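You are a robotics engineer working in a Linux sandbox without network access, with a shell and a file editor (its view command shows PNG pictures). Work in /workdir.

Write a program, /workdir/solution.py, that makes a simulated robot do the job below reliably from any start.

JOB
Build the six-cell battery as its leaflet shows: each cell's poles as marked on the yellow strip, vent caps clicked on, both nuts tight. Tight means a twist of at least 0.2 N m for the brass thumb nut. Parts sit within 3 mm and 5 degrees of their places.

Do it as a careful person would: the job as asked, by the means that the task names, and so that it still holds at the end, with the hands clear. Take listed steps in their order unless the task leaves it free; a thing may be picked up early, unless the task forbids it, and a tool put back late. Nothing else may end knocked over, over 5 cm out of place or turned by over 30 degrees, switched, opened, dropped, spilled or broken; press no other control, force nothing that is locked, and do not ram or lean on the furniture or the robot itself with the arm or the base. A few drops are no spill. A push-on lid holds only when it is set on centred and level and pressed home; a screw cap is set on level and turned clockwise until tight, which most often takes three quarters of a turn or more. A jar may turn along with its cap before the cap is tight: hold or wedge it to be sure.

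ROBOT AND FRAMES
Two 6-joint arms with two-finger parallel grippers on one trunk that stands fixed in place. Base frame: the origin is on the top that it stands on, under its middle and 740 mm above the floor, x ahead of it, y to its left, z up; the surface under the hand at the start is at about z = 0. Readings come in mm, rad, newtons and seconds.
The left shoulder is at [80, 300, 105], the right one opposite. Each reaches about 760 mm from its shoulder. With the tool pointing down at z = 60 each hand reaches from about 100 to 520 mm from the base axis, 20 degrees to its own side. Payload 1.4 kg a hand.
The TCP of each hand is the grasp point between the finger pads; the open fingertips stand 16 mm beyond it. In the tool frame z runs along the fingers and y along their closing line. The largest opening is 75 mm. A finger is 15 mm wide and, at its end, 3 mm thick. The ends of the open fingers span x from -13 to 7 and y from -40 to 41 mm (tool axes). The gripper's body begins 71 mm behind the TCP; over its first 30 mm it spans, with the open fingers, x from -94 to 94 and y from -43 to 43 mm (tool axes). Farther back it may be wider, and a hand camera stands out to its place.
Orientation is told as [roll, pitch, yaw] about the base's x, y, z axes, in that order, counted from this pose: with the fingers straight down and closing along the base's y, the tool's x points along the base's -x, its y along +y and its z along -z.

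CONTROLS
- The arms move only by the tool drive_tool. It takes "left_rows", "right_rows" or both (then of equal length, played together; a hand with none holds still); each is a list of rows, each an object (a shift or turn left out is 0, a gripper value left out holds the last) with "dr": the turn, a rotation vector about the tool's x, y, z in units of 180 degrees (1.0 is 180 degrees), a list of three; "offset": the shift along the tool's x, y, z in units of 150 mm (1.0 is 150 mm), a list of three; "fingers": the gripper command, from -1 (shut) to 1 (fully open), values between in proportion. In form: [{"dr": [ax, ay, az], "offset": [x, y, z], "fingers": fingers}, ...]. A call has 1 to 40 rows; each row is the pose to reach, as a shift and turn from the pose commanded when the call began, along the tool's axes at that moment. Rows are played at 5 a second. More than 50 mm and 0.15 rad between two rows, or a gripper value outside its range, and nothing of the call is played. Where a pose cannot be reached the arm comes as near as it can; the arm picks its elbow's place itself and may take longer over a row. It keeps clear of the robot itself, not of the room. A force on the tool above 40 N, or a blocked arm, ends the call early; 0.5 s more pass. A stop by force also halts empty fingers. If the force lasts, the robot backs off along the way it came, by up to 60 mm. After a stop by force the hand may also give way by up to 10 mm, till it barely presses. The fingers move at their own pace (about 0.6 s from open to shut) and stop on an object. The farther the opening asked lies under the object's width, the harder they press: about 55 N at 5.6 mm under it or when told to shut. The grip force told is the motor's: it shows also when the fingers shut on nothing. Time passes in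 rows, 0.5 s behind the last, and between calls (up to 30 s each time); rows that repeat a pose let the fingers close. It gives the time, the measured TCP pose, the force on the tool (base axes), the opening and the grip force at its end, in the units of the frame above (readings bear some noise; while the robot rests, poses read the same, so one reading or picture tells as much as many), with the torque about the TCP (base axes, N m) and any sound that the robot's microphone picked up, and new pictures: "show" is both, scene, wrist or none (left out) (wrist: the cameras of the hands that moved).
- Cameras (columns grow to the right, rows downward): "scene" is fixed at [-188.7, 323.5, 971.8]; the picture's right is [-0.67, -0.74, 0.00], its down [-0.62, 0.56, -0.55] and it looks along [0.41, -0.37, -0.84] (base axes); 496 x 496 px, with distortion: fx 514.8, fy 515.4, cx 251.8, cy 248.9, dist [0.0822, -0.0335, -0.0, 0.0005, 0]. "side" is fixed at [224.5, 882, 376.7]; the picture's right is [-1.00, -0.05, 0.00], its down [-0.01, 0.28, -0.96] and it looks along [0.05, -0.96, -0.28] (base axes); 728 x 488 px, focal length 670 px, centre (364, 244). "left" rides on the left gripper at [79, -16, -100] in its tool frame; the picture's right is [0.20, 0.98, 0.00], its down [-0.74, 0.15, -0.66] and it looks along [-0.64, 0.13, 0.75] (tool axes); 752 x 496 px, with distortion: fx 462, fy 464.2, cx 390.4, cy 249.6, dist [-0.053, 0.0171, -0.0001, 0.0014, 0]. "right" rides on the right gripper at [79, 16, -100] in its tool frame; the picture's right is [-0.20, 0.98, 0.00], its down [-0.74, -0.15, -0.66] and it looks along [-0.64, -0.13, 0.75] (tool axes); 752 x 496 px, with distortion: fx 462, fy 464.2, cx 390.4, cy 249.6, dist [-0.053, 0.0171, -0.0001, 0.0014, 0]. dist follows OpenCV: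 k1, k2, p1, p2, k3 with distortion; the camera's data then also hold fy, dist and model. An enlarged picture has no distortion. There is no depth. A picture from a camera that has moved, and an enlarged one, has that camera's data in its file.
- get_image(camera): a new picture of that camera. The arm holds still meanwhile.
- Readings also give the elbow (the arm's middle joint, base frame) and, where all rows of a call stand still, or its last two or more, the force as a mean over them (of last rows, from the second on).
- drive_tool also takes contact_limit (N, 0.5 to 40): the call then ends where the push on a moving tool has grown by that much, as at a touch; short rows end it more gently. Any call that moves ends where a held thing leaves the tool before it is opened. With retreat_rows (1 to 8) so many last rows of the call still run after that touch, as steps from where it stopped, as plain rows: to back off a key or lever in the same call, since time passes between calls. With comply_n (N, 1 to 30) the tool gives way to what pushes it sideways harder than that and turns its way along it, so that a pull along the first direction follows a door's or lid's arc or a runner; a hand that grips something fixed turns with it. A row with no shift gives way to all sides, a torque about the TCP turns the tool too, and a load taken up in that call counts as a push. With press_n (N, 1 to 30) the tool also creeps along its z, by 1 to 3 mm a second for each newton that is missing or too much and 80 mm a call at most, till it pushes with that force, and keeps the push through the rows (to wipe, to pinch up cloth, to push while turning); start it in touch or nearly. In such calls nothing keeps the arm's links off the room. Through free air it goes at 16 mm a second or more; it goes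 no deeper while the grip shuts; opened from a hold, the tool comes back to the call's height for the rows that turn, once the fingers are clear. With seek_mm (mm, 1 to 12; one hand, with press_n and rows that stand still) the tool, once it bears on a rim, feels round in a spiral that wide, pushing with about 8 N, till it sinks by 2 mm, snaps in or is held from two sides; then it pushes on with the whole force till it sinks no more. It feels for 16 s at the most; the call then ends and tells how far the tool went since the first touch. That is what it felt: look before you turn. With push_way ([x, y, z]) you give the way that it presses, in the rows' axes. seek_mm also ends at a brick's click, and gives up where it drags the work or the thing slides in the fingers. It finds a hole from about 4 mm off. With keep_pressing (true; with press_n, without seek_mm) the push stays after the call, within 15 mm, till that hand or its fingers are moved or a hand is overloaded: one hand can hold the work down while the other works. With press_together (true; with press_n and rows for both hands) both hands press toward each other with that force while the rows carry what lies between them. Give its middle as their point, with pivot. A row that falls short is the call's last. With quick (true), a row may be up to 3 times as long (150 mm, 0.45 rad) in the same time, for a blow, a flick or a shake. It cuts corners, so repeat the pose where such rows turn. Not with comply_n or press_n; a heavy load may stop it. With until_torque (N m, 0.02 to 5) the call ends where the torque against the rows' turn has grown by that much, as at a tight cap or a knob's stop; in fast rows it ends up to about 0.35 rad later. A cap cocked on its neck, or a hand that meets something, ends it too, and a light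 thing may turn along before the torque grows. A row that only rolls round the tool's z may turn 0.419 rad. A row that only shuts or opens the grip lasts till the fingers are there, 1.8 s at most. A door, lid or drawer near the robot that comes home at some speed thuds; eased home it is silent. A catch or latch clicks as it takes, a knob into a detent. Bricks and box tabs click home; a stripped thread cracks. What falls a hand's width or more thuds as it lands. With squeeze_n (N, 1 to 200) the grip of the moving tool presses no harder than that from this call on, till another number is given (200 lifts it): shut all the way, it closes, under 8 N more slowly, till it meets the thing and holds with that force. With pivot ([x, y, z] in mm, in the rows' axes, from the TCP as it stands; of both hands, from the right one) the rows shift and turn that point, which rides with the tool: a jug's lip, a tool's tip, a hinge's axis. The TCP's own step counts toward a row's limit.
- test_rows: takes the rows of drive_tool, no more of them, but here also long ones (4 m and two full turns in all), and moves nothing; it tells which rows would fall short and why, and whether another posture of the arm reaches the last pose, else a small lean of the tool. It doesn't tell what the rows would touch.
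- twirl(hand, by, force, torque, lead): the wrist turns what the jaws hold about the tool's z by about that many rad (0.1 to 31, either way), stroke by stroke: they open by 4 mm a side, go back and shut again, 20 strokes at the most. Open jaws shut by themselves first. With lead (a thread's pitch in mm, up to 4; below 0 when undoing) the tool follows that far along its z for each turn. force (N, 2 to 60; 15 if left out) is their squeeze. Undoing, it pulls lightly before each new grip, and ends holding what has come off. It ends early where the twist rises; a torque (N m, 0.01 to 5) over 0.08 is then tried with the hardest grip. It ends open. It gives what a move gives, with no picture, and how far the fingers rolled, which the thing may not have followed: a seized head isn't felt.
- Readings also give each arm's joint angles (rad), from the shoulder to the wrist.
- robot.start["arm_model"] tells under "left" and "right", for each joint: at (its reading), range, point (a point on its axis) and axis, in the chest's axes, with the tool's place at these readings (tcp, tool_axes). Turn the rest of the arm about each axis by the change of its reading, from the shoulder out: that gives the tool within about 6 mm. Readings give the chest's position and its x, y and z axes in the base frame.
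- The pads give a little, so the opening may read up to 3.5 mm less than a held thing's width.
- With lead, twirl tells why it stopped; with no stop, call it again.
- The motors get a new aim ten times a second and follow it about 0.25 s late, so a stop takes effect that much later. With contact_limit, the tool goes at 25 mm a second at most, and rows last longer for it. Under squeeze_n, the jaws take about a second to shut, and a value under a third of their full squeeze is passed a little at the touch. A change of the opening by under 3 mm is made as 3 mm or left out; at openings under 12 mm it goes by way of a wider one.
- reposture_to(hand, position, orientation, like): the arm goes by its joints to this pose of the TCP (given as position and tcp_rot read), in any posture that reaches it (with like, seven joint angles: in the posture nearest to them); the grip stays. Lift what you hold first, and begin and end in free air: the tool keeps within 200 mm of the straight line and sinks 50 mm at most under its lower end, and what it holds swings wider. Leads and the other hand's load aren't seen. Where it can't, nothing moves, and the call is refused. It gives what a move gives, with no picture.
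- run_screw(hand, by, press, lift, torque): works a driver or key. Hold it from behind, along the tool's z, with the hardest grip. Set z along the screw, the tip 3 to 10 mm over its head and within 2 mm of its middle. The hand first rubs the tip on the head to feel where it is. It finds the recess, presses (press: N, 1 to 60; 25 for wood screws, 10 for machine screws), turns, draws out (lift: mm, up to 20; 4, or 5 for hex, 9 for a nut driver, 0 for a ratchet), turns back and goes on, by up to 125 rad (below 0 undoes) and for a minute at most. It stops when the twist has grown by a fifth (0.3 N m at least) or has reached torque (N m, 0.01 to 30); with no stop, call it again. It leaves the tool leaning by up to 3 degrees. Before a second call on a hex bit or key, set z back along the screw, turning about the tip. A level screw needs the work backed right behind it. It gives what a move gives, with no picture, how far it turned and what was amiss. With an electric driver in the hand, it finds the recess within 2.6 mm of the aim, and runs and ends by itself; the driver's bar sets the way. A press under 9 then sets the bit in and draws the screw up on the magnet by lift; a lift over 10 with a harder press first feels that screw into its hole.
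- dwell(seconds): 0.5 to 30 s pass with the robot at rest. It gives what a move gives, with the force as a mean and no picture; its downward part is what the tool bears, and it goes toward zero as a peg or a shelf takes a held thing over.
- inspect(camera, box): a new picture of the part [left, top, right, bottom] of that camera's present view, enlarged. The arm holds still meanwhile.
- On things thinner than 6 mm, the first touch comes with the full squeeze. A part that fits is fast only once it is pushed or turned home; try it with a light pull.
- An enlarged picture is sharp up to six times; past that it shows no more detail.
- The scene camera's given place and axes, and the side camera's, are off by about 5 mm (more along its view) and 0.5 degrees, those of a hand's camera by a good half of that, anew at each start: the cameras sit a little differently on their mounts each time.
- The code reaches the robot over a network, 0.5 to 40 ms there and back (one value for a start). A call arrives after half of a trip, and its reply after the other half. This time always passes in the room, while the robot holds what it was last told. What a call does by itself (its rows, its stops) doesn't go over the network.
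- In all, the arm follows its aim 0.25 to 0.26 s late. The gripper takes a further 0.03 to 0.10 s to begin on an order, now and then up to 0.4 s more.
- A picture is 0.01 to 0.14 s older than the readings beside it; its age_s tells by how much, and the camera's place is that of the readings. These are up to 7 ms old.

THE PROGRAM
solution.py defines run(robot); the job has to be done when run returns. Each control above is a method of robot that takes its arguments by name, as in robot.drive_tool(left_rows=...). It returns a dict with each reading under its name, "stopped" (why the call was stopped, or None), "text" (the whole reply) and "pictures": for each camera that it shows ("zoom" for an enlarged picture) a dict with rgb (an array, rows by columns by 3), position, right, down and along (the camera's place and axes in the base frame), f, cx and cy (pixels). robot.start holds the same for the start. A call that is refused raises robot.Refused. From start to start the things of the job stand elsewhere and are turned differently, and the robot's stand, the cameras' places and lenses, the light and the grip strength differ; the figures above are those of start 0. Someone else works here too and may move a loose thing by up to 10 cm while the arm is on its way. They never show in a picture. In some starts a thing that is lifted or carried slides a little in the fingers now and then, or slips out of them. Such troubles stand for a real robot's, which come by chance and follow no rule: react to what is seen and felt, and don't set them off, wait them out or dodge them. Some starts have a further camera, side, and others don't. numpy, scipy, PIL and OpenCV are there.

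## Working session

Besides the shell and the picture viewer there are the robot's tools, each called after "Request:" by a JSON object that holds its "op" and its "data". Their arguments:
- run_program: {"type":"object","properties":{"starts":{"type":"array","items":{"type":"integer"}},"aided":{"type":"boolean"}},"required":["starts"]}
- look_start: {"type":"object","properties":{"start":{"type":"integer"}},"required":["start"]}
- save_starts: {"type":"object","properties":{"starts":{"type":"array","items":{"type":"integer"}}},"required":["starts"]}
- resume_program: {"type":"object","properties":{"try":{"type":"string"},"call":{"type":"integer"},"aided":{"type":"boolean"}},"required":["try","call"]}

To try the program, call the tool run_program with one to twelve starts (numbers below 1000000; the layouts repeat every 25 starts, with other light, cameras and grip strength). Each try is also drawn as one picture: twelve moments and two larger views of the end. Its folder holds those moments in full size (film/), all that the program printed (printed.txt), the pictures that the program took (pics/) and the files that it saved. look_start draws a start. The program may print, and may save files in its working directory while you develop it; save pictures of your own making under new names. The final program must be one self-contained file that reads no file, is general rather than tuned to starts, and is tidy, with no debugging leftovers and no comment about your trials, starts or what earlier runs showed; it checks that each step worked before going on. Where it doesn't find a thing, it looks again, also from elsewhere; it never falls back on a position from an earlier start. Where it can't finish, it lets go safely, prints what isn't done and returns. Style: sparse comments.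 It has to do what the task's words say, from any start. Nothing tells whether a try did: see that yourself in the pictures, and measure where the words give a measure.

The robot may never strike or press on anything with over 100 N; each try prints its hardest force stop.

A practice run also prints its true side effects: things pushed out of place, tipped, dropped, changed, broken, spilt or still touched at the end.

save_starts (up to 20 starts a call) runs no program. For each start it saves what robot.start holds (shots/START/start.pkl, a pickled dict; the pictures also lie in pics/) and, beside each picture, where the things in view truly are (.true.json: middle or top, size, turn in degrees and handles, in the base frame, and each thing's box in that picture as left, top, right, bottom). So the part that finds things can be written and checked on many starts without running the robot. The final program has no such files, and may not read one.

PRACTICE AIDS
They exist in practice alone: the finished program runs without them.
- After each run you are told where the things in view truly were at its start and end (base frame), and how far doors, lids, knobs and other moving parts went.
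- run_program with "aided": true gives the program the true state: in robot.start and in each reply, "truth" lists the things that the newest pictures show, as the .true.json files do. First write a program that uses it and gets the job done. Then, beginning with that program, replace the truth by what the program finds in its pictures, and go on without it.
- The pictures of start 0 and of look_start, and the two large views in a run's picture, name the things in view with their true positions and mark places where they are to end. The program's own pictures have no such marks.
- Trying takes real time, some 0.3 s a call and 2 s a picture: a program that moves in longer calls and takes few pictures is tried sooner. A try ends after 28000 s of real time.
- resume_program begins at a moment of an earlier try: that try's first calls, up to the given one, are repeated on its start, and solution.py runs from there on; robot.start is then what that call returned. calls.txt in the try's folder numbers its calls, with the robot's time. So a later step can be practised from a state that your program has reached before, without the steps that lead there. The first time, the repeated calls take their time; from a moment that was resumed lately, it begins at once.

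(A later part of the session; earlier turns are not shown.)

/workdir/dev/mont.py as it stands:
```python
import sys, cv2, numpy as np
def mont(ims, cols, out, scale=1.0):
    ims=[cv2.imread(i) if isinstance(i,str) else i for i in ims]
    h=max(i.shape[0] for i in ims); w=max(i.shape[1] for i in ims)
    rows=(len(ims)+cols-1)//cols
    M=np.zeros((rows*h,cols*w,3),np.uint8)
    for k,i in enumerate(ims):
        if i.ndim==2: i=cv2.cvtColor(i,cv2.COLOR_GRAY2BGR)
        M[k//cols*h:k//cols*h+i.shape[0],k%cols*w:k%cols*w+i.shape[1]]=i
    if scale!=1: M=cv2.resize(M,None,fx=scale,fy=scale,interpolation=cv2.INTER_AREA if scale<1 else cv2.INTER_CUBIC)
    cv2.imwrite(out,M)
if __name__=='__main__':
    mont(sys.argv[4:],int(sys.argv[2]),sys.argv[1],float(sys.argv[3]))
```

```bash
cd /workdir && cat src/85_plan.py src/90_job.py; cat dev/hooks.py dev/r_job.py dev/mk.sh
```

```text
# ---------------------------------------------------------------- ways to hold a part

class Grips:
    """The tool's poses in a part's frame: by closing line (degrees, width) and by lean about that line."""

    def __init__(self, kind, lines, turns, tips, clear, top, tilts=(-45, -30, -15, 0, 10, 20, 28, 34, 39, 43)):
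        shape, self.clear, self.top, found = SHAPES[kind], clear, top, []
        self.turns = np.array([flat(0, 0, 2 * np.pi * k / turns) for k in range(turns)])
        self.pad = np.array([0.5, 0, 10]) if kind != 'cell' else np.array([-2.0, 0, 2])
        hand = np.vstack([hand_balls(1), hand_balls(-1)])
        for yaw, width in lines:
            for tilt in tilts:
                T = pose(R=spin(2, yaw * DEG) @ spin(1, -tilt * DEG) @ DOWN) @ pose(-self.pad)
                T[2, 3] += tips - move(T, FINGER_LINE)[:, 2].min()
                if (box_gaps(move(T, hand[:, :3]), shape.hull) > hand[:, 3] + 3).all():
                    found.append((T, width, 0.7 * ((tilt - 5) / 30) ** 2))
        self.poses, self.widths, self.costs = map(np.array, zip(*found))


GRIPS = dict(cell=Grips('cell', [(0, 52), (90, 32), (180, 52), (270, 32)], 1, 68, 38, 120, range(-45, 61, 15)),
             cap=Grips('cap', [(0, 16)], 12, 3.5, 13, 60),
             link=Grips('link', [(0, 14), (90, 24)], 2, 7, 17, 65),
             cover=Grips('cover', [(0, 15)], 2, 21, 20, 70, range(-50, 41, 10)),
             nut=Grips('nut', [(0, 25.6)], 12, 5, 12, 60))


class Place:
    """Where a part is to go. entry: the height over its seat at which it first meets what takes it."""

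    def __init__(self, kind, name, holder, T, entry=0.0, pockets=()):
        self.kind, self.name, self.holder, self.T, self.entry, self.pockets = kind, name, holder, T, entry, pockets
        self.part = None

    def base(self):
        return self.holder.part if isinstance(self.holder, Place) else self.holder

    def where(self):
        T = self.T if self.holder is None else self.base().where() @ self.T
        if self.pockets:
            a, b = (move(p.part.where(), (0, self.T[1, 3] * p.T[1, 1], COLLAR)) for p in self.pockets)
            T = pose((a + b) / 2, square(np.c_[unit(b - a), np.cross(T[:3, 2], unit(b - a)), T[:3, 2]]))
        return T


class Planner:
    def __init__(self, rig):
        self.arms, self.world, self.space, self.spare = rig.arms, rig.world, rig.space, 8.0

    def rises(self, kind, entry):
        exact = max(entry, GRIPS[kind].clear) + 4
        return np.r_[0, exact / 2, exact, np.linspace(exact, GRIPS[kind].top, 4)[1:]]

    def rate(self, arm, kind, T, entry=0.0, skip=None, held=None):
        """Costs of holding a part at T and lifting it from there, by turn of the part and by grip."""
        grips, rises = GRIPS[kind], self.rises(kind, entry)
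        poses, widths = (grips.poses, grips.widths) if held is None else (inv(held)[None], np.array([arm.width]))
        costs = np.full((len(grips.turns), len(poses)), np.inf)
        room = arm.solve(T @ grips.turns[:, None] @ poses)[1]
        s, g = np.nonzero(room > (0.06 if held is None else 0.036))
        if len(s):
            Q, leans = arm.column(T @ grips.turns[s], poses[g], rises)
            ok = (leans[:, 2] == 0) & (leans.max(1) < (24 if kind == 'cell' else 50) * DEG) & (abs(np.diff(Q, axis=1)).max((1, 2)) < 0.8)
            s, g, Q, leans = s[ok], g[ok], Q[ok], leans[ok]
        if len(s):
            load = carry(np.linalg.inv(poses[g]), SHAPES[kind].bulk)[:, None]
            load = np.where((rises > entry + 3)[:, None, None], load, -arm.chain.TIP * 0.8).reshape(Q.size // 6, -1, 3)
            gaps = self.space.gaps(arm, Q.reshape(-1, 6), np.repeat(widths[g] + self.spare, len(rises)), load, skip)
            gaps = gaps.reshape(len(s), len(rises), -1).min(1)
            cost = 3 * np.exp(-gaps / 5).sum(1) + 6 * np.exp(-arm.chain.room(Q[:, 2]) / 0.06) + 3 * np.exp(-room[s, g] / 0.1)
            cost += leans.max(1) / (15 if kind == 'cell' else 50) / DEG
            costs[s, g] = np.where(gaps.min(1) > self.spare / 8 - 1, cost, np.inf)
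        return costs

    def at_part(self, arm, part):
        return self.rate(arm, part.kind, part.where(), skip=part) + GRIPS[part.kind].costs

    def at_place(self, arm, place, part=None):
        return self.rate(arm, place.kind, place.where(), place.entry, part, part.T if part and part is arm.held else None)

    def spots(self, part, count):
        """Free places on the table for setting a part down, the handiest first."""
        floor, radius = self.world.floor, norm(part.shape.hi[:2])
        bare = cv2.distanceTransform(np.uint8((floor.votes > 0) | floor.near(part, 25)), cv2.DIST_L2, 5) * floor.STEP
        P = floor.grid[(bare > min(radius, 35) + 10) & (floor.grid[..., 0] > 110) & floor.inside(100)]
        free = np.min([box_gaps(move(inv(t.where()), P + 3 * Z), t.shape.hull) for t in self.world.shown() if t not in (part,)], 0)
        reach = np.max([norm(P - arm.chain.base) for arm in self.arms], 0)
        cost = np.where(free > min(radius, 30) + 18, reach / 60 + 40 / np.maximum(free - min(radius, 30), 1) + (free < 60), np.inf)
        rng, found = np.random.default_rng(len(P)), []
        while len(found) < count and np.isfinite(cost).any():
            p = P[cost.argmin()]
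            cost[norm(P - p) < 35] = np.inf
            for yaw in (rng.uniform(0, np.pi) + np.arange(4) * np.pi / 4)[:1 if len(GRIPS[part.kind].turns) > 2 else 4]:
                T = flat(*p[:2], yaw)
                gap = min(box_gaps(move(inv(t.where()) @ T, part.shape.bulk), t.shape.hull).min() for t in self.world.shown() if t is not part)
                if gap > 15:
                    found.append(Place(part.kind, 'a free spot', None, T))
        return found

    def choose(self, parts, places):
        """The next move: an arm, a part, the places it may go to, and what each grip costs from there on."""
        idle = {arm: 0.7 * (abs(arm.q - arm.rest).max() < 0.1) for arm in self.arms}
        ends = {arm: np.min([self.at_place(arm, place).min(0) for place in places], 0) for arm in self.arms}
        picks = {(arm, part): self.at_part(arm, part).min(0) + idle[arm] + 2 * part.failures for arm in self.arms for part in parts}
        arm, part = min(picks, key=lambda key: (picks[key] + ends[key[0]]).min())
        best = (picks[arm, part] + ends[arm]).min(), arm, part, places, ends[arm]
        if best[0] > 9:
            for arm, part in sorted(picks, key=lambda key: picks[key].min())[:2]:
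                for spot in self.spots(part, 32) if np.isfinite(picks[arm, part]).any() else ():
                    there = self.at_place(arm, spot, part).min(0)
                    if (picks[arm, part] + there).min() + 5 < best[0]:
                        after = min((self.at_place(other, spot, part).min(0) + GRIPS[part.kind].costs + ends[other]).min()
                                    for other in self.arms if np.isfinite(ends[other]).any())
                        cost = (picks[arm, part] + there).min() + after + 4 + 3 * part.moves
                        if cost < best[0]:
                            best = cost, arm, part, [spot], there
        return best


# ---------------------------------------------------------------- the job

def allow(mm, up, tilt, yaw):
    return np.array([mm, mm, up, tilt * DEG, tilt * DEG, yaw * DEG])


class Job:
    # How near a part must be over its place before it goes down.
    AIM = dict(cell=allow(1.2, 2.5, 1.5, 2), cap=allow(0.6, 1.5, 2.5, 30), link=allow(0.8, 1.5, 2.5, 2),
               cover=allow(0.8, 2, 1, 0.35), nut=allow(0.5, 1.5, 2, 30))

    def __init__(self, robot):
        self.rig = Rig(robot)
        self.world, self.space, self.belief = self.rig.world, self.rig.space, self.rig.belief
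        self.planner, self.steps = Planner(self.rig), []

    def lay_out(self):
        """The leaflet's steps. The carrier's frame has the strip at -y and pocket 1 at -x."""
        rig, world = self.rig, self.world
        carrier = world.all('carrier')[0]
        for _ in range(3):
            side = int(world.strip < 0)
            if abs(world.strip) > 5 and (abs(world.marks[side]) > 2).sum() >= 3:
                break
            out = carrier.where()[:3, 1] * (2 * side - 1)
            marks = move(carrier.where(), np.outer(np.arange(6) - 2.5, PITCH * X) + 25 * Z) + 32 * out
            rig.view_from_above(rig.arms, marks, np.ones(6), out)
        if not world.strip:
            raise Trouble('the yellow strip was not seen')
        side = int(world.strip < 0)
        red_first = (world.marks[side] * (-1) ** np.arange(6)).sum() * (1 - 2 * side) >= 0
        carrier.become(carrier.guess() @ flat(0, 0, np.pi * side))
        pockets = [Place('cell', f'cell {i + 1}', carrier, flat((i - 2.5) * PITCH, 0, np.pi * ((i % 2 == 0) != red_first), FLOOR), RIM - FLOOR)
                   for i in range(6)]
        caps = [Place('cap', f'vent cap {i + 1}', pocket, pose(LID * Z), NOZZLE - LID) for i, pocket in enumerate(pockets)]
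        links = [Place('link', f'link {i + 1}-{i + 2}', carrier, flat((i - 2) * PITCH, POST * (-1) ** i, 0, FLOOR + COLLAR), POST_TOP - COLLAR,
                       pockets[i:i + 2]) for i in range(5)]
        top = FLOOR + COLLAR + LINK_TOP
        cover = Place('cover', 'the cover', carrier, pose(top * Z), STUD_TOP - top)
        nuts = [Place('nut', f'thumb nut {i + 1}', carrier, pose((x, 0, top + PLATE)), STUD_TOP - top - PLATE) for i, x in enumerate((-STUD, STUD))]
        self.steps = [pockets[::2], pockets[1::2], caps, links[::2], links[1::2], [cover], nuts]

    def line(self, arm, T, grasp, rises):
        Q, leans = arm.column(T[None], grasp[None], np.asarray(rises, float))
        if np.isinf(leans).any():
            raise Trouble(f'out of the {arm.name} arm\'s reach')
        return Q[0]

    def rise(self, arm, T, height, speed=0.6):
        """Straight up from here, or leaning about T where reach runs out."""
        Q, leans = arm.column(T[None], (inv(T) @ arm.where())[None], np.linspace(0, height, 12)[1:])
        if np.isfinite(leans[0, 0]):
            self.rig.glide(arm, Q[np.isfinite(leans)], speed)

    def sight(self, arm, T, grasp, height, point):
        """Takes the hand over T, set back as far as its camera needs to have the point in view."""
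        back = unit((T @ grasp)[:3, 0] * (1, 1, 0))
        ways = np.array([(k, h) for h in (1, 0.8, 0.6) for k in (0, 25, 50, 80, 120)])
        Q, leans = arm.column(np.array([pose(k * back + h * height * Z) @ T for k, h in ways]), grasp, np.zeros(1))
        Q, leans = Q[:, 0], leans[:, 0]
        eyes = arm.where(Q) @ arm.mount.T
        P = ((point - eyes[:, :3, 3])[:, None] @ eyes[:, :3, :3])[:, 0]
        gaps = self.space.gaps(arm, Q, max(arm.opening, arm.width * bool(arm.held)), arm.held and move(arm.held.T, arm.held.shape.bulk))
        cost = 30 * np.maximum(-0.3 - P[:, 1] / P[:, 2], 0) + ways @ (0.01, -3) + 30 * np.exp(-gaps.min(1) / 4) + leans
        cost[leans > (22 * DEG if arm.held and arm.held.kind == 'cell' else 1)] += 50
        self.rig.travel(arm, Q[cost.argmin()])

    def take(self, arm, part, later):
        rig, grips, kind = self.rig, GRIPS[part.kind], part.kind
        rises, choice = self.planner.rises(kind, 0), None
        for _ in range(5):
            costs = self.planner.at_part(arm, part) + later
            if choice is not None and costs[choice] < costs.min() + 2 and part.fit and norm(part.where()[:3, 3] - T[:3, 3]) < 15:
                break
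            choice = np.unravel_index(costs.argmin(), costs.shape)
            if np.isinf(costs[choice]):
                raise Trouble(f'no way to take the {kind} as it now lies')
            turned, grasp, width = grips.turns[choice[0]], grips.poses[choice[1]], grips.widths[choice[1]]
            T = part.where() @ turned
            arm.opening = min(width + 22, 75)
            self.sight(arm, T, grasp, rises[2] + 45, move(T, part.shape.key))
            rig.look(arm, part)
            if part.lost:
                raise Trouble(f'the {kind} has been moved')
        else:
            raise Trouble(f'the {kind} was not seen well')
        Q = self.line(arm, part.where() @ turned, grasp, rises)
        spares = np.array([22, 16, 11, self.planner.spare])
        gaps = np.array([self.space.gaps(arm, Q, width + spare, skip=part)[:, 2:].min() for spare in spares])
        spare = spares[np.argmax(np.minimum(gaps, spares / 2) + 0.01 * spares)]
        arm.opening, room = min(width + spare, 75), np.clip(min(gaps[spares == spare][0], spare / 2) / 3, 1, 2.5)
        rig.travel(arm, Q[2], 0.6)
        if part not in rig.look(arm, part, most=4, seek=False):
            raise Trouble(f'the {kind} is not under the hand')
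        T = part.where() @ turned
        rig.settle(arm, pose(rises[2] * Z) @ T @ grasp, grips.pad, allow(room, 5, 4, 4), 5)
        rig.glide(arm, self.line(arm, T, grasp, rises[1::-1]), 0.3)
        if not rig.settle(arm, T @ grasp, grips.pad, allow(1.8, 1.3, 3, 3 if kind != 'cover' else 1.5) * (1, 1, 1, 1, 1, 9 if len(grips.turns) > 2 else 1), 6):
            if norm(move(arm.where(), grips.pad) - move(T @ grasp, grips.pad)) > 4:
                raise Trouble(f'the fingers did not get round the {kind}')
        rig.fingers(arm, 0.0)
        if not width - 4.5 < arm.width < width + 2.5:
            raise Trouble(f'the fingers missed the {kind}')
        self.hold(arm, part)
        self.rise(arm, arm.held.where(), grips.top)
        rig.look(arm, part, most=3)

    def hold(self, arm, part):
        """The part now rides with the hand, squared and centred between the fingers."""
        part.pass_to(arm)
        arm.held, arm.gripped = part, arm.width
        self.unsettle(part, 1.0, 2.0)
        pinch = part.shape.key[2] * Z
        across = part.T[1, :3]
        axes = [Z] if len(GRIPS[part.kind].turns) > 2 else [Z, np.eye(3)[abs(across[:2]).argmin()]]
        rows = [np.r_[across, np.cross(pinch, across)]] + [np.r_[0, 0, 0, np.cross(axis, across)] for axis in axes]
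        misses = np.r_[-move(part.T, pinch)[1], -(axes @ across)]
        self.belief.measure(Guess(None, rows @ part.A), misses, [0.3, 0.01, 0.01][:len(rows)])

    def unsettle(self, part, mm, deg):
        A = adjoint(pose(part.shape.key[2] * Z))
        part.loosen(A @ spread(mm, deg) @ A.T)

    def offset(self, part, seat):
        """How far a part is from its seat: sideways and upward (mm), tilt and turn (degrees)."""
        T = inv(seat) @ part.where()
        count = len(GRIPS[part.kind].turns)
        return norm(T[:2, 3]), T[2, 3], lean(T) / DEG, abs(wrap(yaw_of(T) * count)) / count / DEG * (count < 3)

    def watch(self, arm, part, place):
        """Looks at a part and at what it goes onto."""
        near = [p.part for p in place.pockets] + [place.base()] * (place.base() is not None)
        good = self.rig.look(arm, part, *near, most=3 + len(near), seek=False)
        if place.base() is not None and not any(t.kind == 'carrier' or isinstance(t.holder, Thing) for t in good):
            raise Trouble(f'the place of {place.name} is not where it was')
        return part in good

    def put(self, arm, places):
        rig, part = self.rig, arm.held
        kind, grips = part.kind, GRIPS[part.kind]
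        costs = {place: self.planner.at_place(arm, place, part)[:, 0] for place in places}
        place = min(costs, key=lambda p: costs[p].min())
        if np.isinf(costs[place].min()):
            raise Trouble(f'no way to {place.name} with this grip')
        turned, rises = grips.turns[costs[place].argmin()], self.planner.rises(kind, place.entry)
        seat = lambda: place.where() @ turned
        line = lambda heights: self.line(arm, seat(), inv(part.T), heights)
        self.unsettle(part, 0.3, 0.7)
        self.sight(arm, seat(), inv(part.T), rises[-1], move(seat(), place.entry * Z))
        rig.look(arm, part, place.base())
        rig.travel(arm, line(rises)[-1], then=line(np.linspace(rises[-1], place.entry + 8, 8)), speed=0.6)
        for _ in range(4):
            self.watch(arm, part, place)
            if place.holder is None:
                rig.glide(arm, line([3, -1]), 0.15, False)
                break
            if self.insert(arm, part, place, seat, line):
                break
            rig.glide(arm, line(np.linspace(self.offset(part, seat())[1], place.entry + 6, 5)[1:]), 0.2)
        else:
            raise Trouble(f'{place.name} does not go in')
        self.let_go(arm, place.base())
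        self.check(arm, part, place, turned)

    def insert(self, arm, part, place, seat, line):
        rig, within = self.rig, self.AIM[part.kind]
        for attempt in range(4):
            q = line([place.entry - 1])[0]
            drop = np.eye(6)[1] / (norm(seat()[:2, 3] - arm.chain.base[:2]) - arm.chain.OUT)
            hover = arm.where(q - 4.5 * drop)
            if attempt and rig.settle(arm, hover, part.T[:3, 3], within, 0):
                break
            rig.settle(arm, hover, part.T[:3, 3], within)
            self.watch(arm, part, place)
        start, catch = self.offset(part, seat())[1], min(6, place.entry)
        rig.drive(arm, arm.commands(arm.q + np.linspace(0, start - place.entry + catch, 7)[[1, 2, 3, 4, 5, 6, 6], None] * drop))
        if part.kind in ('cap', 'nut'):
            return getattr(self, 'finish_' + part.kind)(arm, part, place, seat, line)
        rig.glide(arm, line(np.linspace(place.entry - catch, -1.5, 4)[1:]), 0.15, False)
        self.unsettle(part, 0.7, 1.5)
        place.base().loosen(resting(0.7, 0.3))
        self.watch(arm, part, place)
        side, up, tilt, _ = self.offset(part, seat())
        return side < 2.5 and up < 3.5 and tilt < 7

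    def let_go(self, arm, holder):
        rig, part = self.rig, arm.held
        T = part.where()
        spares = np.array([14, 10, 7, 5])
        gaps = np.array([self.space.gaps(arm, arm.q, arm.gripped + spare + 1.5)[0, 4:].min() for spare in spares])
        part.pass_to(holder)
        arm.held = None
        arm.opening = min(arm.gripped + 1.5 + spares[np.argmax(np.minimum(gaps, spares / 2))], 75)
        rig.drive(arm, [arm.q + arm.sag(arm.q)] * 3)
        self.rise(arm, T, GRIPS[part.kind].clear + 15, 0.3)

    def check(self, arm, part, place, turned):
        """Makes sure that a part that was let go sits as it should."""
        seat = place.where() @ turned
        part.restart(seat if part.holder is None else inv(part.holder.where()) @ seat, spread(1.2, 2) if part.holder else resting(3, 4))
        seen = self.watch(arm, part, place)
        self.rise(arm, seat, GRIPS[part.kind].top - GRIPS[part.kind].clear - 15)
        if not seen:
            seen = self.watch(arm, part, place)
        side, up, tilt, turn = self.offset(part, place.where() @ turned)
        if place.holder is None:
            part.moves += 1
        elif seen and side < 2 and abs(up) < 1.5 and tilt < 3.5 and turn < 3.5:
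            place.part = part
        else:
            part.pass_to(None)
            raise Trouble(f'{place.name} does not sit right')

    def advance(self, places):
        """Makes one move toward filling one of these places."""
        kind = places[0].kind
        if not self.rig.explore(lambda: self.world.loose(kind)):
            raise Trouble(f'no {kind} is to be found')
        cost, arm, part, targets, later = self.planner.choose(self.world.loose(kind), places)
        if np.isinf(cost):
            raise Trouble(f'no {kind} can be brought to its place')
        self.take(arm, part, later)
        self.put(arm, targets)

    def build(self):
        for places in self.steps:
            while not all(place.part for place in places):
                self.advance([place for place in places if not place.part])

    def finish_cap(self, arm, part, place, seat, line):
        rig = self.rig
        print('   capstart', np.array(self.offset(part, seat())), arm.force)
        for force in (4, 8, 12, 16, 20, 25, 30):
            rig.drive(arm, [arm.q + arm.sag(arm.q) + arm.strain(arm.q, -force * Z, part.T[:3, 3]) + arm.band * Y.repeat(2) * 0] * 2)
            print('   cap', force, (inv(seat()) @ part.where())[:3, 3], np.array(self.offset(part, seat()))[2], arm.force, arm.torque, (arm.aimed - arm.q) * 1000, arm.width)
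            if 'click' in rig.heard:
                print(rig.heard)
                break
        rig.drive(arm, [arm.q + arm.sag(arm.q)] * 2)
        self.unsettle(part, 0.7, 1.5)
        self.watch(arm, part, place)
        return True


# ======== dev hooks
import pickle, time, os, traceback, gzip
np.set_printoptions(precision=2, suppress=True, linewidth=200)
import sys, types, builtins
_m=types.ModuleType('sol'); sys.modules['sol']=_m
for _k,_v in list(globals().items()):
    if isinstance(_v,type) and _v.__module__==__name__: _v.__module__='sol'; setattr(_m,_k,_v)
_f=open('log.txt','w')
def print(*a,**k): builtins.print(*a,file=_f,flush=True,**k)
class D: n=0; t=0; pics=0; save=True; truth=None; verbose=True; t0=time.time(); log=[]
def canvas(v):
    im=np.clip(v.rgb[:,:,::-1],0,255).astype(np.uint8).copy(); im[v.clear==0]=im[v.clear==0]//2+np.uint8([40,0,40]); return im
def draw(im,v,fit,txt):
    if not hasattr(fit,'line'): return
    uv=v.pixels(move(fit.T,fit.line.P))
    for p,h in zip(uv,fit.hit): cv2.circle(im,tuple(int(x) for x in np.round(p*16)),13,(0,255,0) if h>.5 else (255,0,255),-1,cv2.LINE_AA,4)
    cv2.putText(im,txt,tuple(int(x) for x in uv.mean(0)+[10,-10]),0,.5,(255,255,0) if fit.good else (0,0,255),1,cv2.LINE_AA)
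class Spy:
    def __init__(s,r): s.r=r; s.start=r.start; s.Refused=r.Refused
    def __getattr__(s,k):
        f=getattr(s.r,k)
        def g(**kw):
            r=f(**kw); D.n+=1; D.t=r.get('time_s',D.t); D.last=r
            if r.get('truth'): D.truth=r['truth']
            if r.get('stopped'): print('   STOP',D.n,r['stopped'])
            for l in r['text'].split('\n'):
                if 'sound' in l.lower() or 'heard' in l.lower(): print('   SOUND',D.n,l[:150])
            return r
        return g
def wrapm(cls,name):
    def deco(f):
        old=getattr(cls,name); setattr(cls,name,lambda s,*a,**k:f(old,s,*a,**k))
    return deco
FITS={}
@wrapm(World,'fit')
def _(old,s,view,camera,thing,*a):
    f=old(s,view,camera,thing,*a)
    if thing not in FITS or f.score>FITS[thing].score or f.good: FITS[thing]=f
    return f
@wrapm(World,'forget')
def _(old,s,t): print('   forget',t.kind,t.where()[:3,3]); return old(s,t)
@wrapm(World,'enter')
def _(old,s,t): print('   found',t.kind,t.where()[:2,3].round(),'%.0f'%(yaw_of(t.where())/DEG),'%.2f'%t.fit.score,'call',D.n); return old(s,t)
@wrapm(Rig,'take_in')
def _(old,s,view,*a,**k):
    FITS.clear(); r=old(s,view,*a,**k)
    if D.save:
        im=canvas(view)
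        for t,f in FITS.items(): draw(im,view,f,'%s %.2f'%(t.kind[:3],f.score))
        cv2.putText(im,str(D.n),(5,20),0,.7,(255,255,255),2); cv2.imwrite('v%04d.jpg'%D.n,im,[1,80])
    if D.verbose: print('   look',D.n,'S' if view.fixed else 'W',' '.join('%s%s%.0f'%(t.kind[:3],'=' if f.good else '!',100*f.score) for t,f in FITS.items()))
    return r
@wrapm(Rig,'drive')
def _(old,s,arm,C,**k):
    q,c=arm.q.copy(),arm.aimed.copy(); b=(arm.band.copy(),arm.sag(arm.q).copy())
    try: return old(s,arm,C,**k)
    finally: D.log.append(dict(n=D.n,t=D.t,arm=arm.name,q0=q,c0=c,C=np.array(C)[-4:],rows=len(C),q=arm.q.copy(),band=b[0],sag=b[1],F=arm.force,Tq=arm.torque,w=arm.width,held=arm.held and arm.held.kind))
@wrapm(Rig,'settle')
def _(old,s,arm,goal,point,within,*a,**k):
    e=lambda:np.r_[move(goal,point)-move(arm.where(),point),turn_of(goal@inv(arm.where()))/DEG]; e0=e(); n=D.n; r=old(s,arm,goal,point,within,*a,**k)
    if D.verbose: print('   settle',n,D.n-n,e0.round(1),'->',e().round(1),r)
    return r
def dump(obj,name):
    rig=getattr(obj,'rig',obj); r=rig.robot; rig.robot=None
    for v in rig.frames.values(): v.rgb=v.code=None
    try: pickle.dump((obj,D.n),gzip.open(name,"wb",1))
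    finally: rig.robot=r
def save_world(rig,robot):
    W=rig.world
    pickle.dump(robot.start.get('truth'),open('truth.pkl','wb'))
    pickle.dump(dict(things=[(t.kind,t.where()) for t in W.shown()],floor=W.floor.__dict__,strip=W.strip,marks=W.marks,arms=[dict(stand=a.stand.T,bend=a.bend.value,mount=a.mount.T) for a in rig.arms]),open('world.pkl','wb'))
def tell(cls,name,fmt):
    @wrapm(cls,name)
    def _(old,s,*a,**k):
        t=time.process_time(); n=D.n
        r=old(s,*a,**k); x=fmt(s,r,*a)
        if x is not None: print('  %s %d-%d %.1fs'%(name,n,D.n,time.process_time()-t),x)
        return r
def tiltof(T): return np.degrees(np.arcsin(np.clip(-T[2,0],-1,1)))
tell(Planner,'choose',lambda s,r,*a:'cost %.1f %s %s at %s -> %s'%(r[0],r[1].name,r[2].kind,r[2].where()[:2,3].round(),[(p.name,*p.where()[:2,3].round().tolist()) if p.holder is None else p.name for p in r[3]]))
tell(Job,'hold',lambda s,r,arm,p:'w %.1f q %s'%(arm.width,arm.q))
tell(Job,'take',lambda s,r,arm,p,l:'w %.1f in hand %s %s'%(arm.width,p.T[:3,3],p.T[:3,2]))
tell(Job,'insert',lambda s,r,arm,p,pl,seat,line:'%s %s off %s F %s q %s'%(pl.name,r,np.array(s.offset(p,seat())),arm.force,arm.q))
tell(Job,'check',lambda s,r,arm,p,pl,t:'%s off %s rel %s'%(pl.name,np.array(s.offset(p,pl.where()@t)),(inv(pl.where())@p.where())[:3,3]))
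tell(Space,'route',lambda s,r,*a:'NONE' if r is None else None)
@wrapm(Job,'advance')
def _(old,s,places):
    dump(s,'job%04d.pkl'%D.n); print('ADVANCE',D.n,'t=%.0f'%D.t,'cpu=%.0f'%time.process_time(),[p.name for p in places]); return old(s,places)
def resumed(robot,path):
    job,D.n=pickle.load(gzip.open(path)); job.rig.robot=Spy(robot); return job
def run(robot):
    job=Job(Spy(robot))
    try:
        job.rig.survey(); job.lay_out(); save_world(job.rig,robot); job.steps,keep=job.steps,job.steps
        job.build()
    except Exception as e: print(traceback.format_exc()); builtins.print(repr(e))
    pickle.dump(D.log,open('log.pkl','wb')); dump(job,'end.pkl')
#!/bin/bash
# mk.sh [extra dev files]: builds solution.py
cd /workdir; cat src/*.py > solution.py; for f in "$@"; do cat dev/$f.py >> solution.py; done; python3 -m py_compile solution.py && wc -l solution.py
```

```bash
cd /workdir; cat runs/013_start0/log.txt | tail -n 45; grep -n "cap \|capstart\|SOUND" runs/013_start4/log.txt | head -40; ls runs/013_start4 | head -30; cat dev/vs.py dev/lib.py dev/why.py
```

```text
   look 61 W car=73 cel=63 cov=81 cel=61 cel=67 cel=61 cel=66 nut!16 nut!23
   look 63 W car=66 cov=85 cel=68 cel=79
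   settle 63 8 [ 3.3  1.6  4.1 -1.3 -1.5  0. ] -> [ 0.4 -0.   1.9 -1.4 -0.5 -0.3] True
   look 72 W car=62 cov=83 cel=65 cel=79
   settle 72 0 [ 0.2  0.1  2.1 -1.5 -0.6 -0.4] -> [ 0.2  0.1  2.1 -1.5 -0.6 -0.4] True
   look 75 W car=65 cov=87 cel=66 cel=79
  insert 63-75 0.4s cell 5 True off [0.27 0.25 0.31 0.18] F [ 0.9 -2.8  3. ] q [-0.98  0.38  1.53  0.97  0.43  1.07]
   look 78 W car=65 cov=76 cel=81 cel=80
  check 77-79 0.2s cell 5 off [ 0.35 -0.16  0.14  0.02] rel [-0.33  0.1  -0.16]
ADVANCE 79 t=124 cpu=20 ['cell 1', 'cell 3']
  choose 79-79 0.3s cost 1.8 left cell at [387. 120.] -> ['cell 1', 'cell 3']
   look 81 W cov=83 cel=73 cel=81 cel=68 nut=79 cel!22 nut!31 nut!19
   look 83 W cov=83 cel=69 cel=70 cel=66
   settle 83 0 [ 0.1  0.3 -1.   0.3  0.1  0.2] -> [ 0.1  0.3 -1.   0.3  0.1  0.2] True
   settle 84 0 [-0.6  0.5 -1.  -0.2  0.2 -0. ] -> [-0.6  0.5 -1.  -0.2  0.2 -0. ] True
  hold 85-85 0.0s w 51.6 q [-0.58  0.09  1.93  0.72  0.3   0.69]
   look 87 W cel=56 cov=83 cel=65
  take 79-87 1.1s w 51.6 in hand [42.28 -0.1  73.83] [-0.51  0.   -0.86]
  route 87-87 2.4s NONE
Traceback (most recent call last):
  File "solution.py", line 1971, in run
    job.build()
    ~~~~~~~~~^^
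  File "solution.py", line 1860, in build
    self.advance([place for place in places if not place.part])
    ~~~~~~~~~~~~^^^^^^^^^^^^^^^^^^^^^^^^^^^^^^^^^^^^^^^^^^^^^^^
  File "solution.py", line 1908, in <lambda>
    old=getattr(cls,name); setattr(cls,name,lambda s,*a,**k:f(old,s,*a,**k))
                                                            ~^^^^^^^^^^^^^^
  File "solution.py", line 1964, in _
    dump(s,'job%04d.pkl'%D.n); print('ADVANCE',D.n,'t=%.0f'%D.t,'cpu=%.0f'%time.process_time(),[p.name for p in places]); return old(s,places)
                                                                                                                                 ~~~^^^^^^^^^^
  File "solution.py", line 1855, in advance
    self.put(arm, targets)
    ~~~~~~~~^^^^^^^^^^^^^^
  File "solution.py", line 1781, in put
    self.sight(arm, seat(), inv(part.T), rises[-1], move(seat(), place.entry * Z))
    ~~~~~~~~~~^^^^^^^^^^^^^^^^^^^^^^^^^^^^^^^^^^^^^^^^^^^^^^^^^^^^^^^^^^^^^^^^^^^^
  File "solution.py", line 1698, in sight
    self.rig.travel(arm, Q[cost.argmin()])
    ~~~~~~~~~~~~~~~^^^^^^^^^^^^^^^^^^^^^^^
  File "solution.py", line 1344, in travel
    raise Trouble(f'no free way for the {arm.name} arm')
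sol.Trouble: no free way for the left arm

16:   found cap [ 251. -159.] -0 0.78 call 12
17:   found cap [ 528. -418.] -0 0.82 call 12
18:   found cap [ 230. -311.] -0 0.81 call 12
19:   found cap [ 280. -297.] 0 0.83 call 12
20:   found cap [ 484. -395.] 0 0.83 call 12
21:   found cap [ 254. -348.] 0 0.81 call 12
183:ADVANCE 237 t=371 cpu=43 ['vent cap 1', 'vent cap 2', 'vent cap 3', 'vent cap 4', 'vent cap 5', 'vent cap 6']
184:  choose 237-237 2.3s cost 2.6 right cap at [ 483. -395.] -> ['vent cap 1', 'vent cap 2', 'vent cap 3', 'vent cap 4', 'vent cap 5', 'vent cap 6']
197:   capstart [1.24 1.63 1.79 0.  ] [-0.8 -0.7  0.3]
198:   cap 4 [0.95 0.07 0.84] 1.896023296221927 [1.2 0.9 1.7] [-0.05  0.04  0.02] [ 1.24 13.97 12.36 12.79  1.38  1.92] 14.5
199:   cap 8 [0.75 0.63 0.25] 2.016461621779989 [0.  0.9 4.3] [-0.02 -0.01  0.02] [ 0.85 31.59 27.65 28.32  5.25 -0.47] 14.5
200:   cap 12 [ 0.77  0.97 -0.64] 2.198159648309464 [0.5 0.7 8.8] [ 0.    0.01 -0.02] [ 1.16 47.   43.77 43.67  8.35 -1.58] 14.5
201:   SOUND 258 heard: snap
202:   cap 16 [ 0.35  1.26 -2.24] 2.3177852068800804 [-0.3  0.  14.3] [ 0.12 -0.28 -0.04] [ 0.79 67.   52.21 63.21 13.07 -2.92] 14.5
203:   cap 20 [-0.24  2.08 -2.92] 2.5588909387599035 [ 0.2 -0.4 17.9] [ 0.08 -0.27  0.03] [ 0.59 83.84 71.3  71.97 14.78 -2.65] 14.5
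204:   cap 25 [-1.98  2.95 -6.26] 3.2004533139861726 [-1.7 -0.7 22.3] [ 0.13 -0.3  -0.07] [  1.68 102.35  83.25  91.03  18.07  -3.57] 14.5
205:   cap 30 [-2.58  3.97 -9.21] 3.83724822504277 [-0.1  0.5 26.8] [ 0.12 -0.28 -0.07] [ -0.43 119.62 106.55  99.15  21.83  -5.19] 14.5
207:  insert 251-263 0.5s vent cap 3 True off [ 1.42 -0.6   1.89  0.  ] F [-1.2 -1.3  2.7] q [ 0.67  0.22  1.6   0.98 -0.05  0.  ]
209:  check 265-267 0.2s vent cap 3 off [0.29 0.71 0.62 0.  ] rel [0.15 0.25 0.71]
210:ADVANCE 267 t=410 cpu=48 ['vent cap 1', 'vent cap 2', 'vent cap 4', 'vent cap 5', 'vent cap 6']
211:  choose 267-267 2.0s cost 2.6 right cap at [ 528. -418.] -> ['vent cap 1', 'vent cap 2', 'vent cap 4', 'vent cap 5', 'vent cap 6']
224:   capstart [1.45 0.24 2.03 0.  ] [-1.7 -0.6  2.7]
225:   cap 4 [ 0.36 -0.8   0.35] 2.0373795634180962 [0.3 0.9 4.9] [-0.01  0.02  0.01] [-1.67 14.33 14.46  8.47  4.48 -0.8 ] 14.5
226:   cap 8 [ 0.76 -0.16 -0.21] 2.1886543865541856 [-0.2  0.7  5.4] [ 0.   -0.02  0.  ] [-0.04 26.25 30.18 21.56  6.98 -5.2 ] 14.5
227:   cap 12 [ 0.58  0.36 -0.48] 2.2503615359592737 [0.9 0.9 9.7] [-0.01 -0.02  0.04] [ 0.85 44.83 41.75 35.17 14.29 -5.45] 14.5
228:   cap 16 [ 0.55  1.08 -1.46] 2.433910680365481 [ 0.4 -0.1 14.1] [0.05 0.02 0.05] [-1.32 57.87 55.71 48.   22.97 -4.97] 14.5
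229:   SOUND 290 heard: snap
230:   cap 20 [ 0.34  1.61 -2.92] 2.630622717730655 [-0.1 -0.7 18. ] [0.   0.02 0.  ] [ 0.81 73.09 67.85 61.26 26.85 -7.33] 14.5
231:   cap 25 [-1.39  2.86 -5.85] 3.353360917298346 [ 0.7  0.5 24.6] [ 0.   -0.07  0.03] [ 0.94 88.84 83.84 70.24 35.35 -7.51] 14.5
232:   cap 30 [-1.93  3.1  -8.49] 3.860522298885628 [-0.5  0.7 29.8] [ 0.02 -0.08  0.03] [  2.36 105.18 103.11  79.06  40.71 -11.5 ] 14.5
234:  insert 282-294 0.5s vent cap 5 True off [ 1.67 -0.82  2.12  0.  ] F [-0.6 -0.4  4. ] q [ 0.48  0.08  1.75  1.01 -0.19 -0.4 ]
236:  check 296-298 0.2s vent cap 5 off [0.49 0.55 1.09 0.  ] rel [0.48 0.1  0.55]
237:ADVANCE 298 t=447 cpu=52 ['vent cap 1', 'vent cap 2', 'vent cap 4', 'vent cap 6']
238:  choose 298-298 1.7s cost 2.8 right cap at [ 251. -159.] -> ['vent cap 1', 'vent cap 2', 'vent cap 4', 'vent cap 6']
264:sol.Trouble: the cap is not under the hand
calls.txt
end.pkl
film
film.png
job0030.pkl
job0053.pkl
job0082.pkl
job0107.pkl
job0124.pkl
job0149.pkl
job0168.pkl
job0193.pkl
job0214.pkl
job0237.pkl
job0267.pkl
job0298.pkl
log.pkl
log.txt
pics
printed.txt
solution.py
truth.pkl
v0011.jpg
v0012.jpg
v0013.jpg
v0014.jpg
v0015.jpg
v0016.jpg
v0017.jpg
v0019.jpg
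import sys,glob,cv2
sys.path.insert(0,'/workdir/dev')
from mont import mont
d=glob.glob('/workdir/runs/'+sys.argv[1])[0]; fs=[]
for a in sys.argv[4:]:
    if '-' in a:
        lo,hi=map(int,a.split('-')); fs+=[f for f in sorted(glob.glob(d+'/v*.jpg')) if lo<=int(f[-8:-4])<=hi]
    else: fs.append(d+'/v%04d.jpg'%int(a))
mont([cv2.imread(f) for f in fs],int(sys.argv[2]),'/workdir/dev/m1.png',float(sys.argv[3]))
import sys,glob,pickle,time,os
sys.path.insert(0,'/workdir/dev')
_upto=os.environ.get('UPTO','99')
for _f in sorted(glob.glob('/workdir/src/*.py')):
    if os.path.basename(_f)[:2]<=_upto: exec(compile(open(_f).read(),_f,'exec'))
from mont import mont
np.set_printoptions(precision=2,suppress=True,linewidth=170)
def ld(f): return pickle.load(open(f,'rb'))
KIND={'blue cell carrier':'carrier','wet cell':'cell','cell link':'link','vent cap':'cap','clear cover':'cover'}
def truth(tr): return [(KIND.get(t['name'],'nut'),flat(*t['centre'][:2],t['yaw']*DEG)) for t in tr]
def canvas(v): 
    im=np.clip(v.rgb[:,:,::-1],0,255).astype(np.uint8).copy(); im[v.clear==0]=im[v.clear==0]//2+np.uint8([60,0,60]); return im
def draw(im,v,fit,txt=None,k=1):
    if not hasattr(fit,'line'): return
    uv=(v.pixels(move(fit.T,fit.line.P))+.5)*k-.5
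    for p,h in zip(uv,fit.hit): cv2.circle(im,tuple(np.round(p*16).astype(int)),13,(0,255,0) if h>.5 else (255,0,255),-1,cv2.LINE_AA,4)
    cv2.putText(im,txt or '%.2f'%fit.score,tuple(uv.mean(0).astype(int)+[10,-10]),0,.5,(255,255,0),1,cv2.LINE_AA)
import types,gzip
_m=types.ModuleType('sol'); sys.modules['sol']=_m; _m.__dict__.update(globals())
def ldz(f):
    try: return pickle.load(gzip.open(f))
    except gzip.BadGzipFile: return ld(f)
from lib import *
def why(job,arm,kind,T,entry=0.,skip=None):
    P=job.planner; grips,rises=GRIPS[kind],P.rises(kind,entry); names=['own','table','walls','clutter','other','pole']
    for s,S in enumerate(grips.turns):
        for g,G in enumerate(grips.poses):
            q,room=arm.solve(T@S@G)
            if room<-.05: continue
            Q,le=arm.column((T@S)[None],G[None],rises); load=move(inv(G),SHAPES[kind].bulk); load=np.where((rises>entry+3)[:,None,None],load,-arm.chain.TIP*.8)
            gp=job.space.gaps(arm,Q[0],grips.widths[g]+P.spare,load,skip).min(0); k=gp.argmin()
            print(arm.name,s,'w',grips.widths[g],'th %.0f'%-np.degrees(np.arcsin(G[2,0])),'room %.2f'%room,q,'lean',(le[0]/DEG).round(),'gap %.1f'%gp[k],names[k] if k<6 else k)
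def mkjob(f):
    o,n=ldz(f)
    if isinstance(o,Job): return o
    rig=o; job=Job.__new__(Job); job.rig=rig; job.world,job.space,job.belief=rig.world,rig.space,rig.belief; job.planner=Planner(rig); return job
if __name__=='__main__':
    job=mkjob(sys.argv[1]); p=np.array(sys.argv[3:5],float); t=min(job.world.all(sys.argv[2]),key=lambda t:norm(t.where()[:2,3]-p)); print(t.where()[:3,3],[x.where()[:3,3] for x in job.world.all('leaflet')])
    for a in job.rig.arms: why(job,a,t.kind,t.where(),skip=t)
```

```bash
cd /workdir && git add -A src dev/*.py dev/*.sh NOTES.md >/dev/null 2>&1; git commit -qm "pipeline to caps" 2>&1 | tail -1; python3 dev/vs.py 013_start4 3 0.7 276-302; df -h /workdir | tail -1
```

```text
bash: line 80: git: command not found
/dev/vda        252G  2.9G   79G   4% /
```

View /workdir/dev/m1.png

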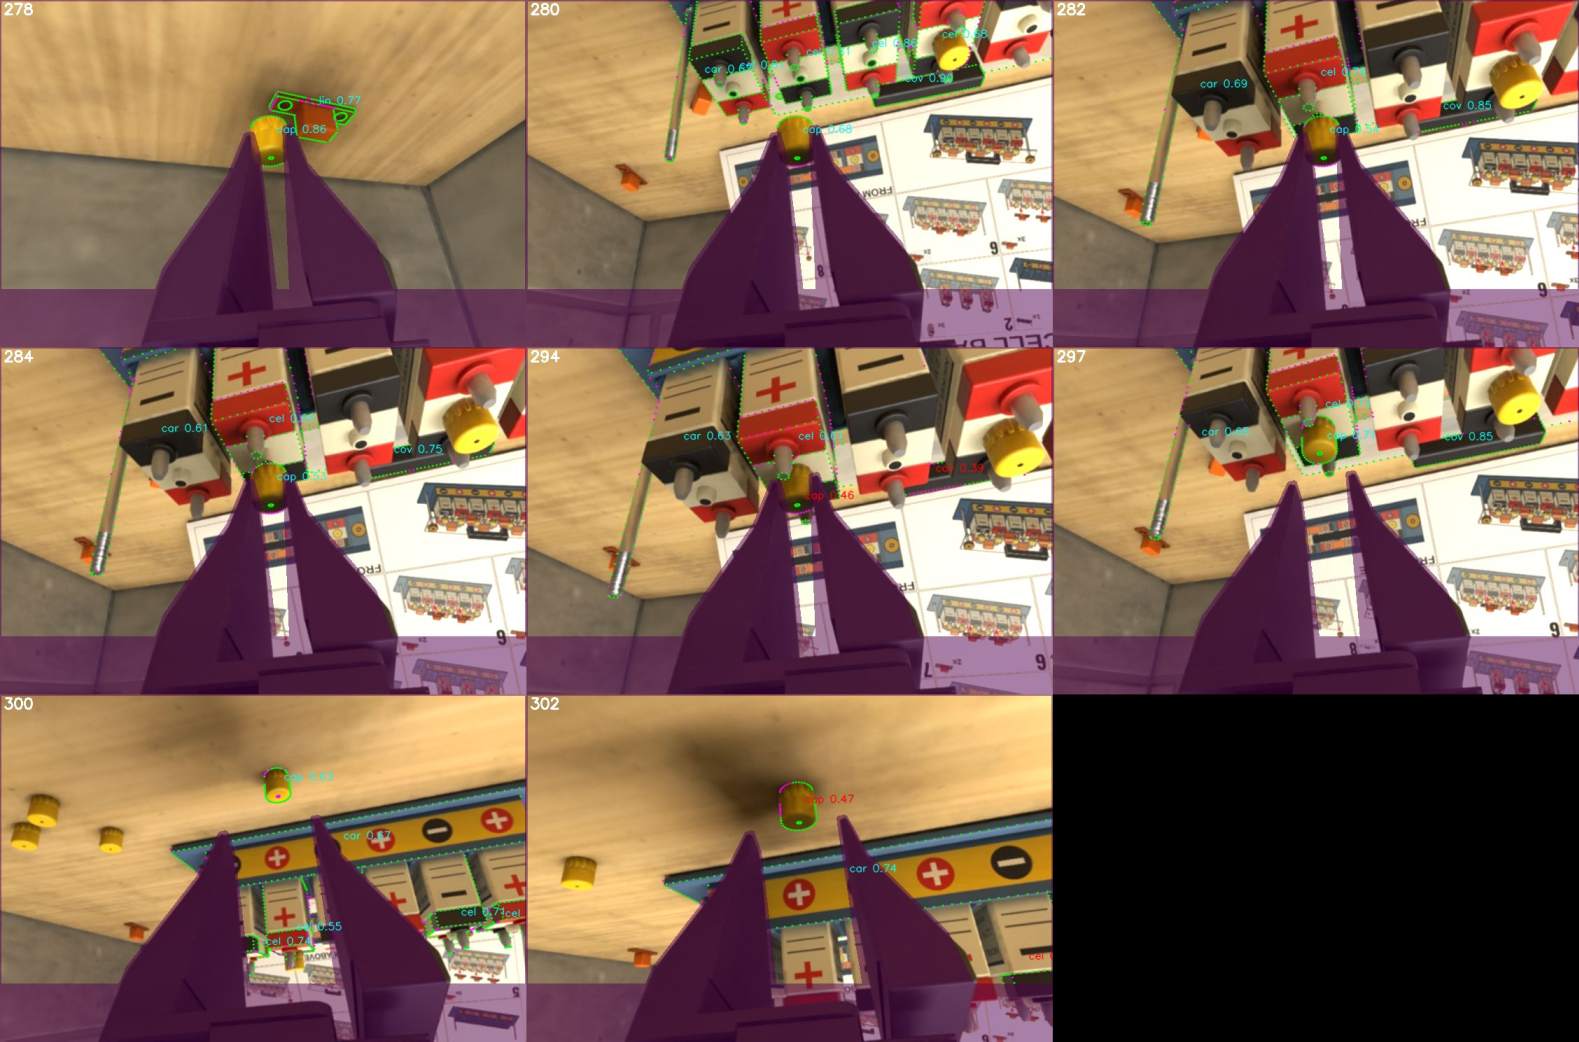

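```bash
cd /workdir && mkdir -p bak && cp -r src bak/src_a; sed -n 255,263p runs/013_start4/calls.txt | cut -c1-300; cat runs/013_start4/printed.txt | tail -20 | cut -c1-400
```

```text
255 397.8 s drive_tool
256 398.7 s drive_tool
257 399.6 s drive_tool
258 400.6 s drive_tool
259 401.5 s drive_tool
260 402.4 s drive_tool
261 403.3 s drive_tool
262 404.7 s drive_tool
263 404.7 s get_image
Trouble('the cap is not under the hand')
```

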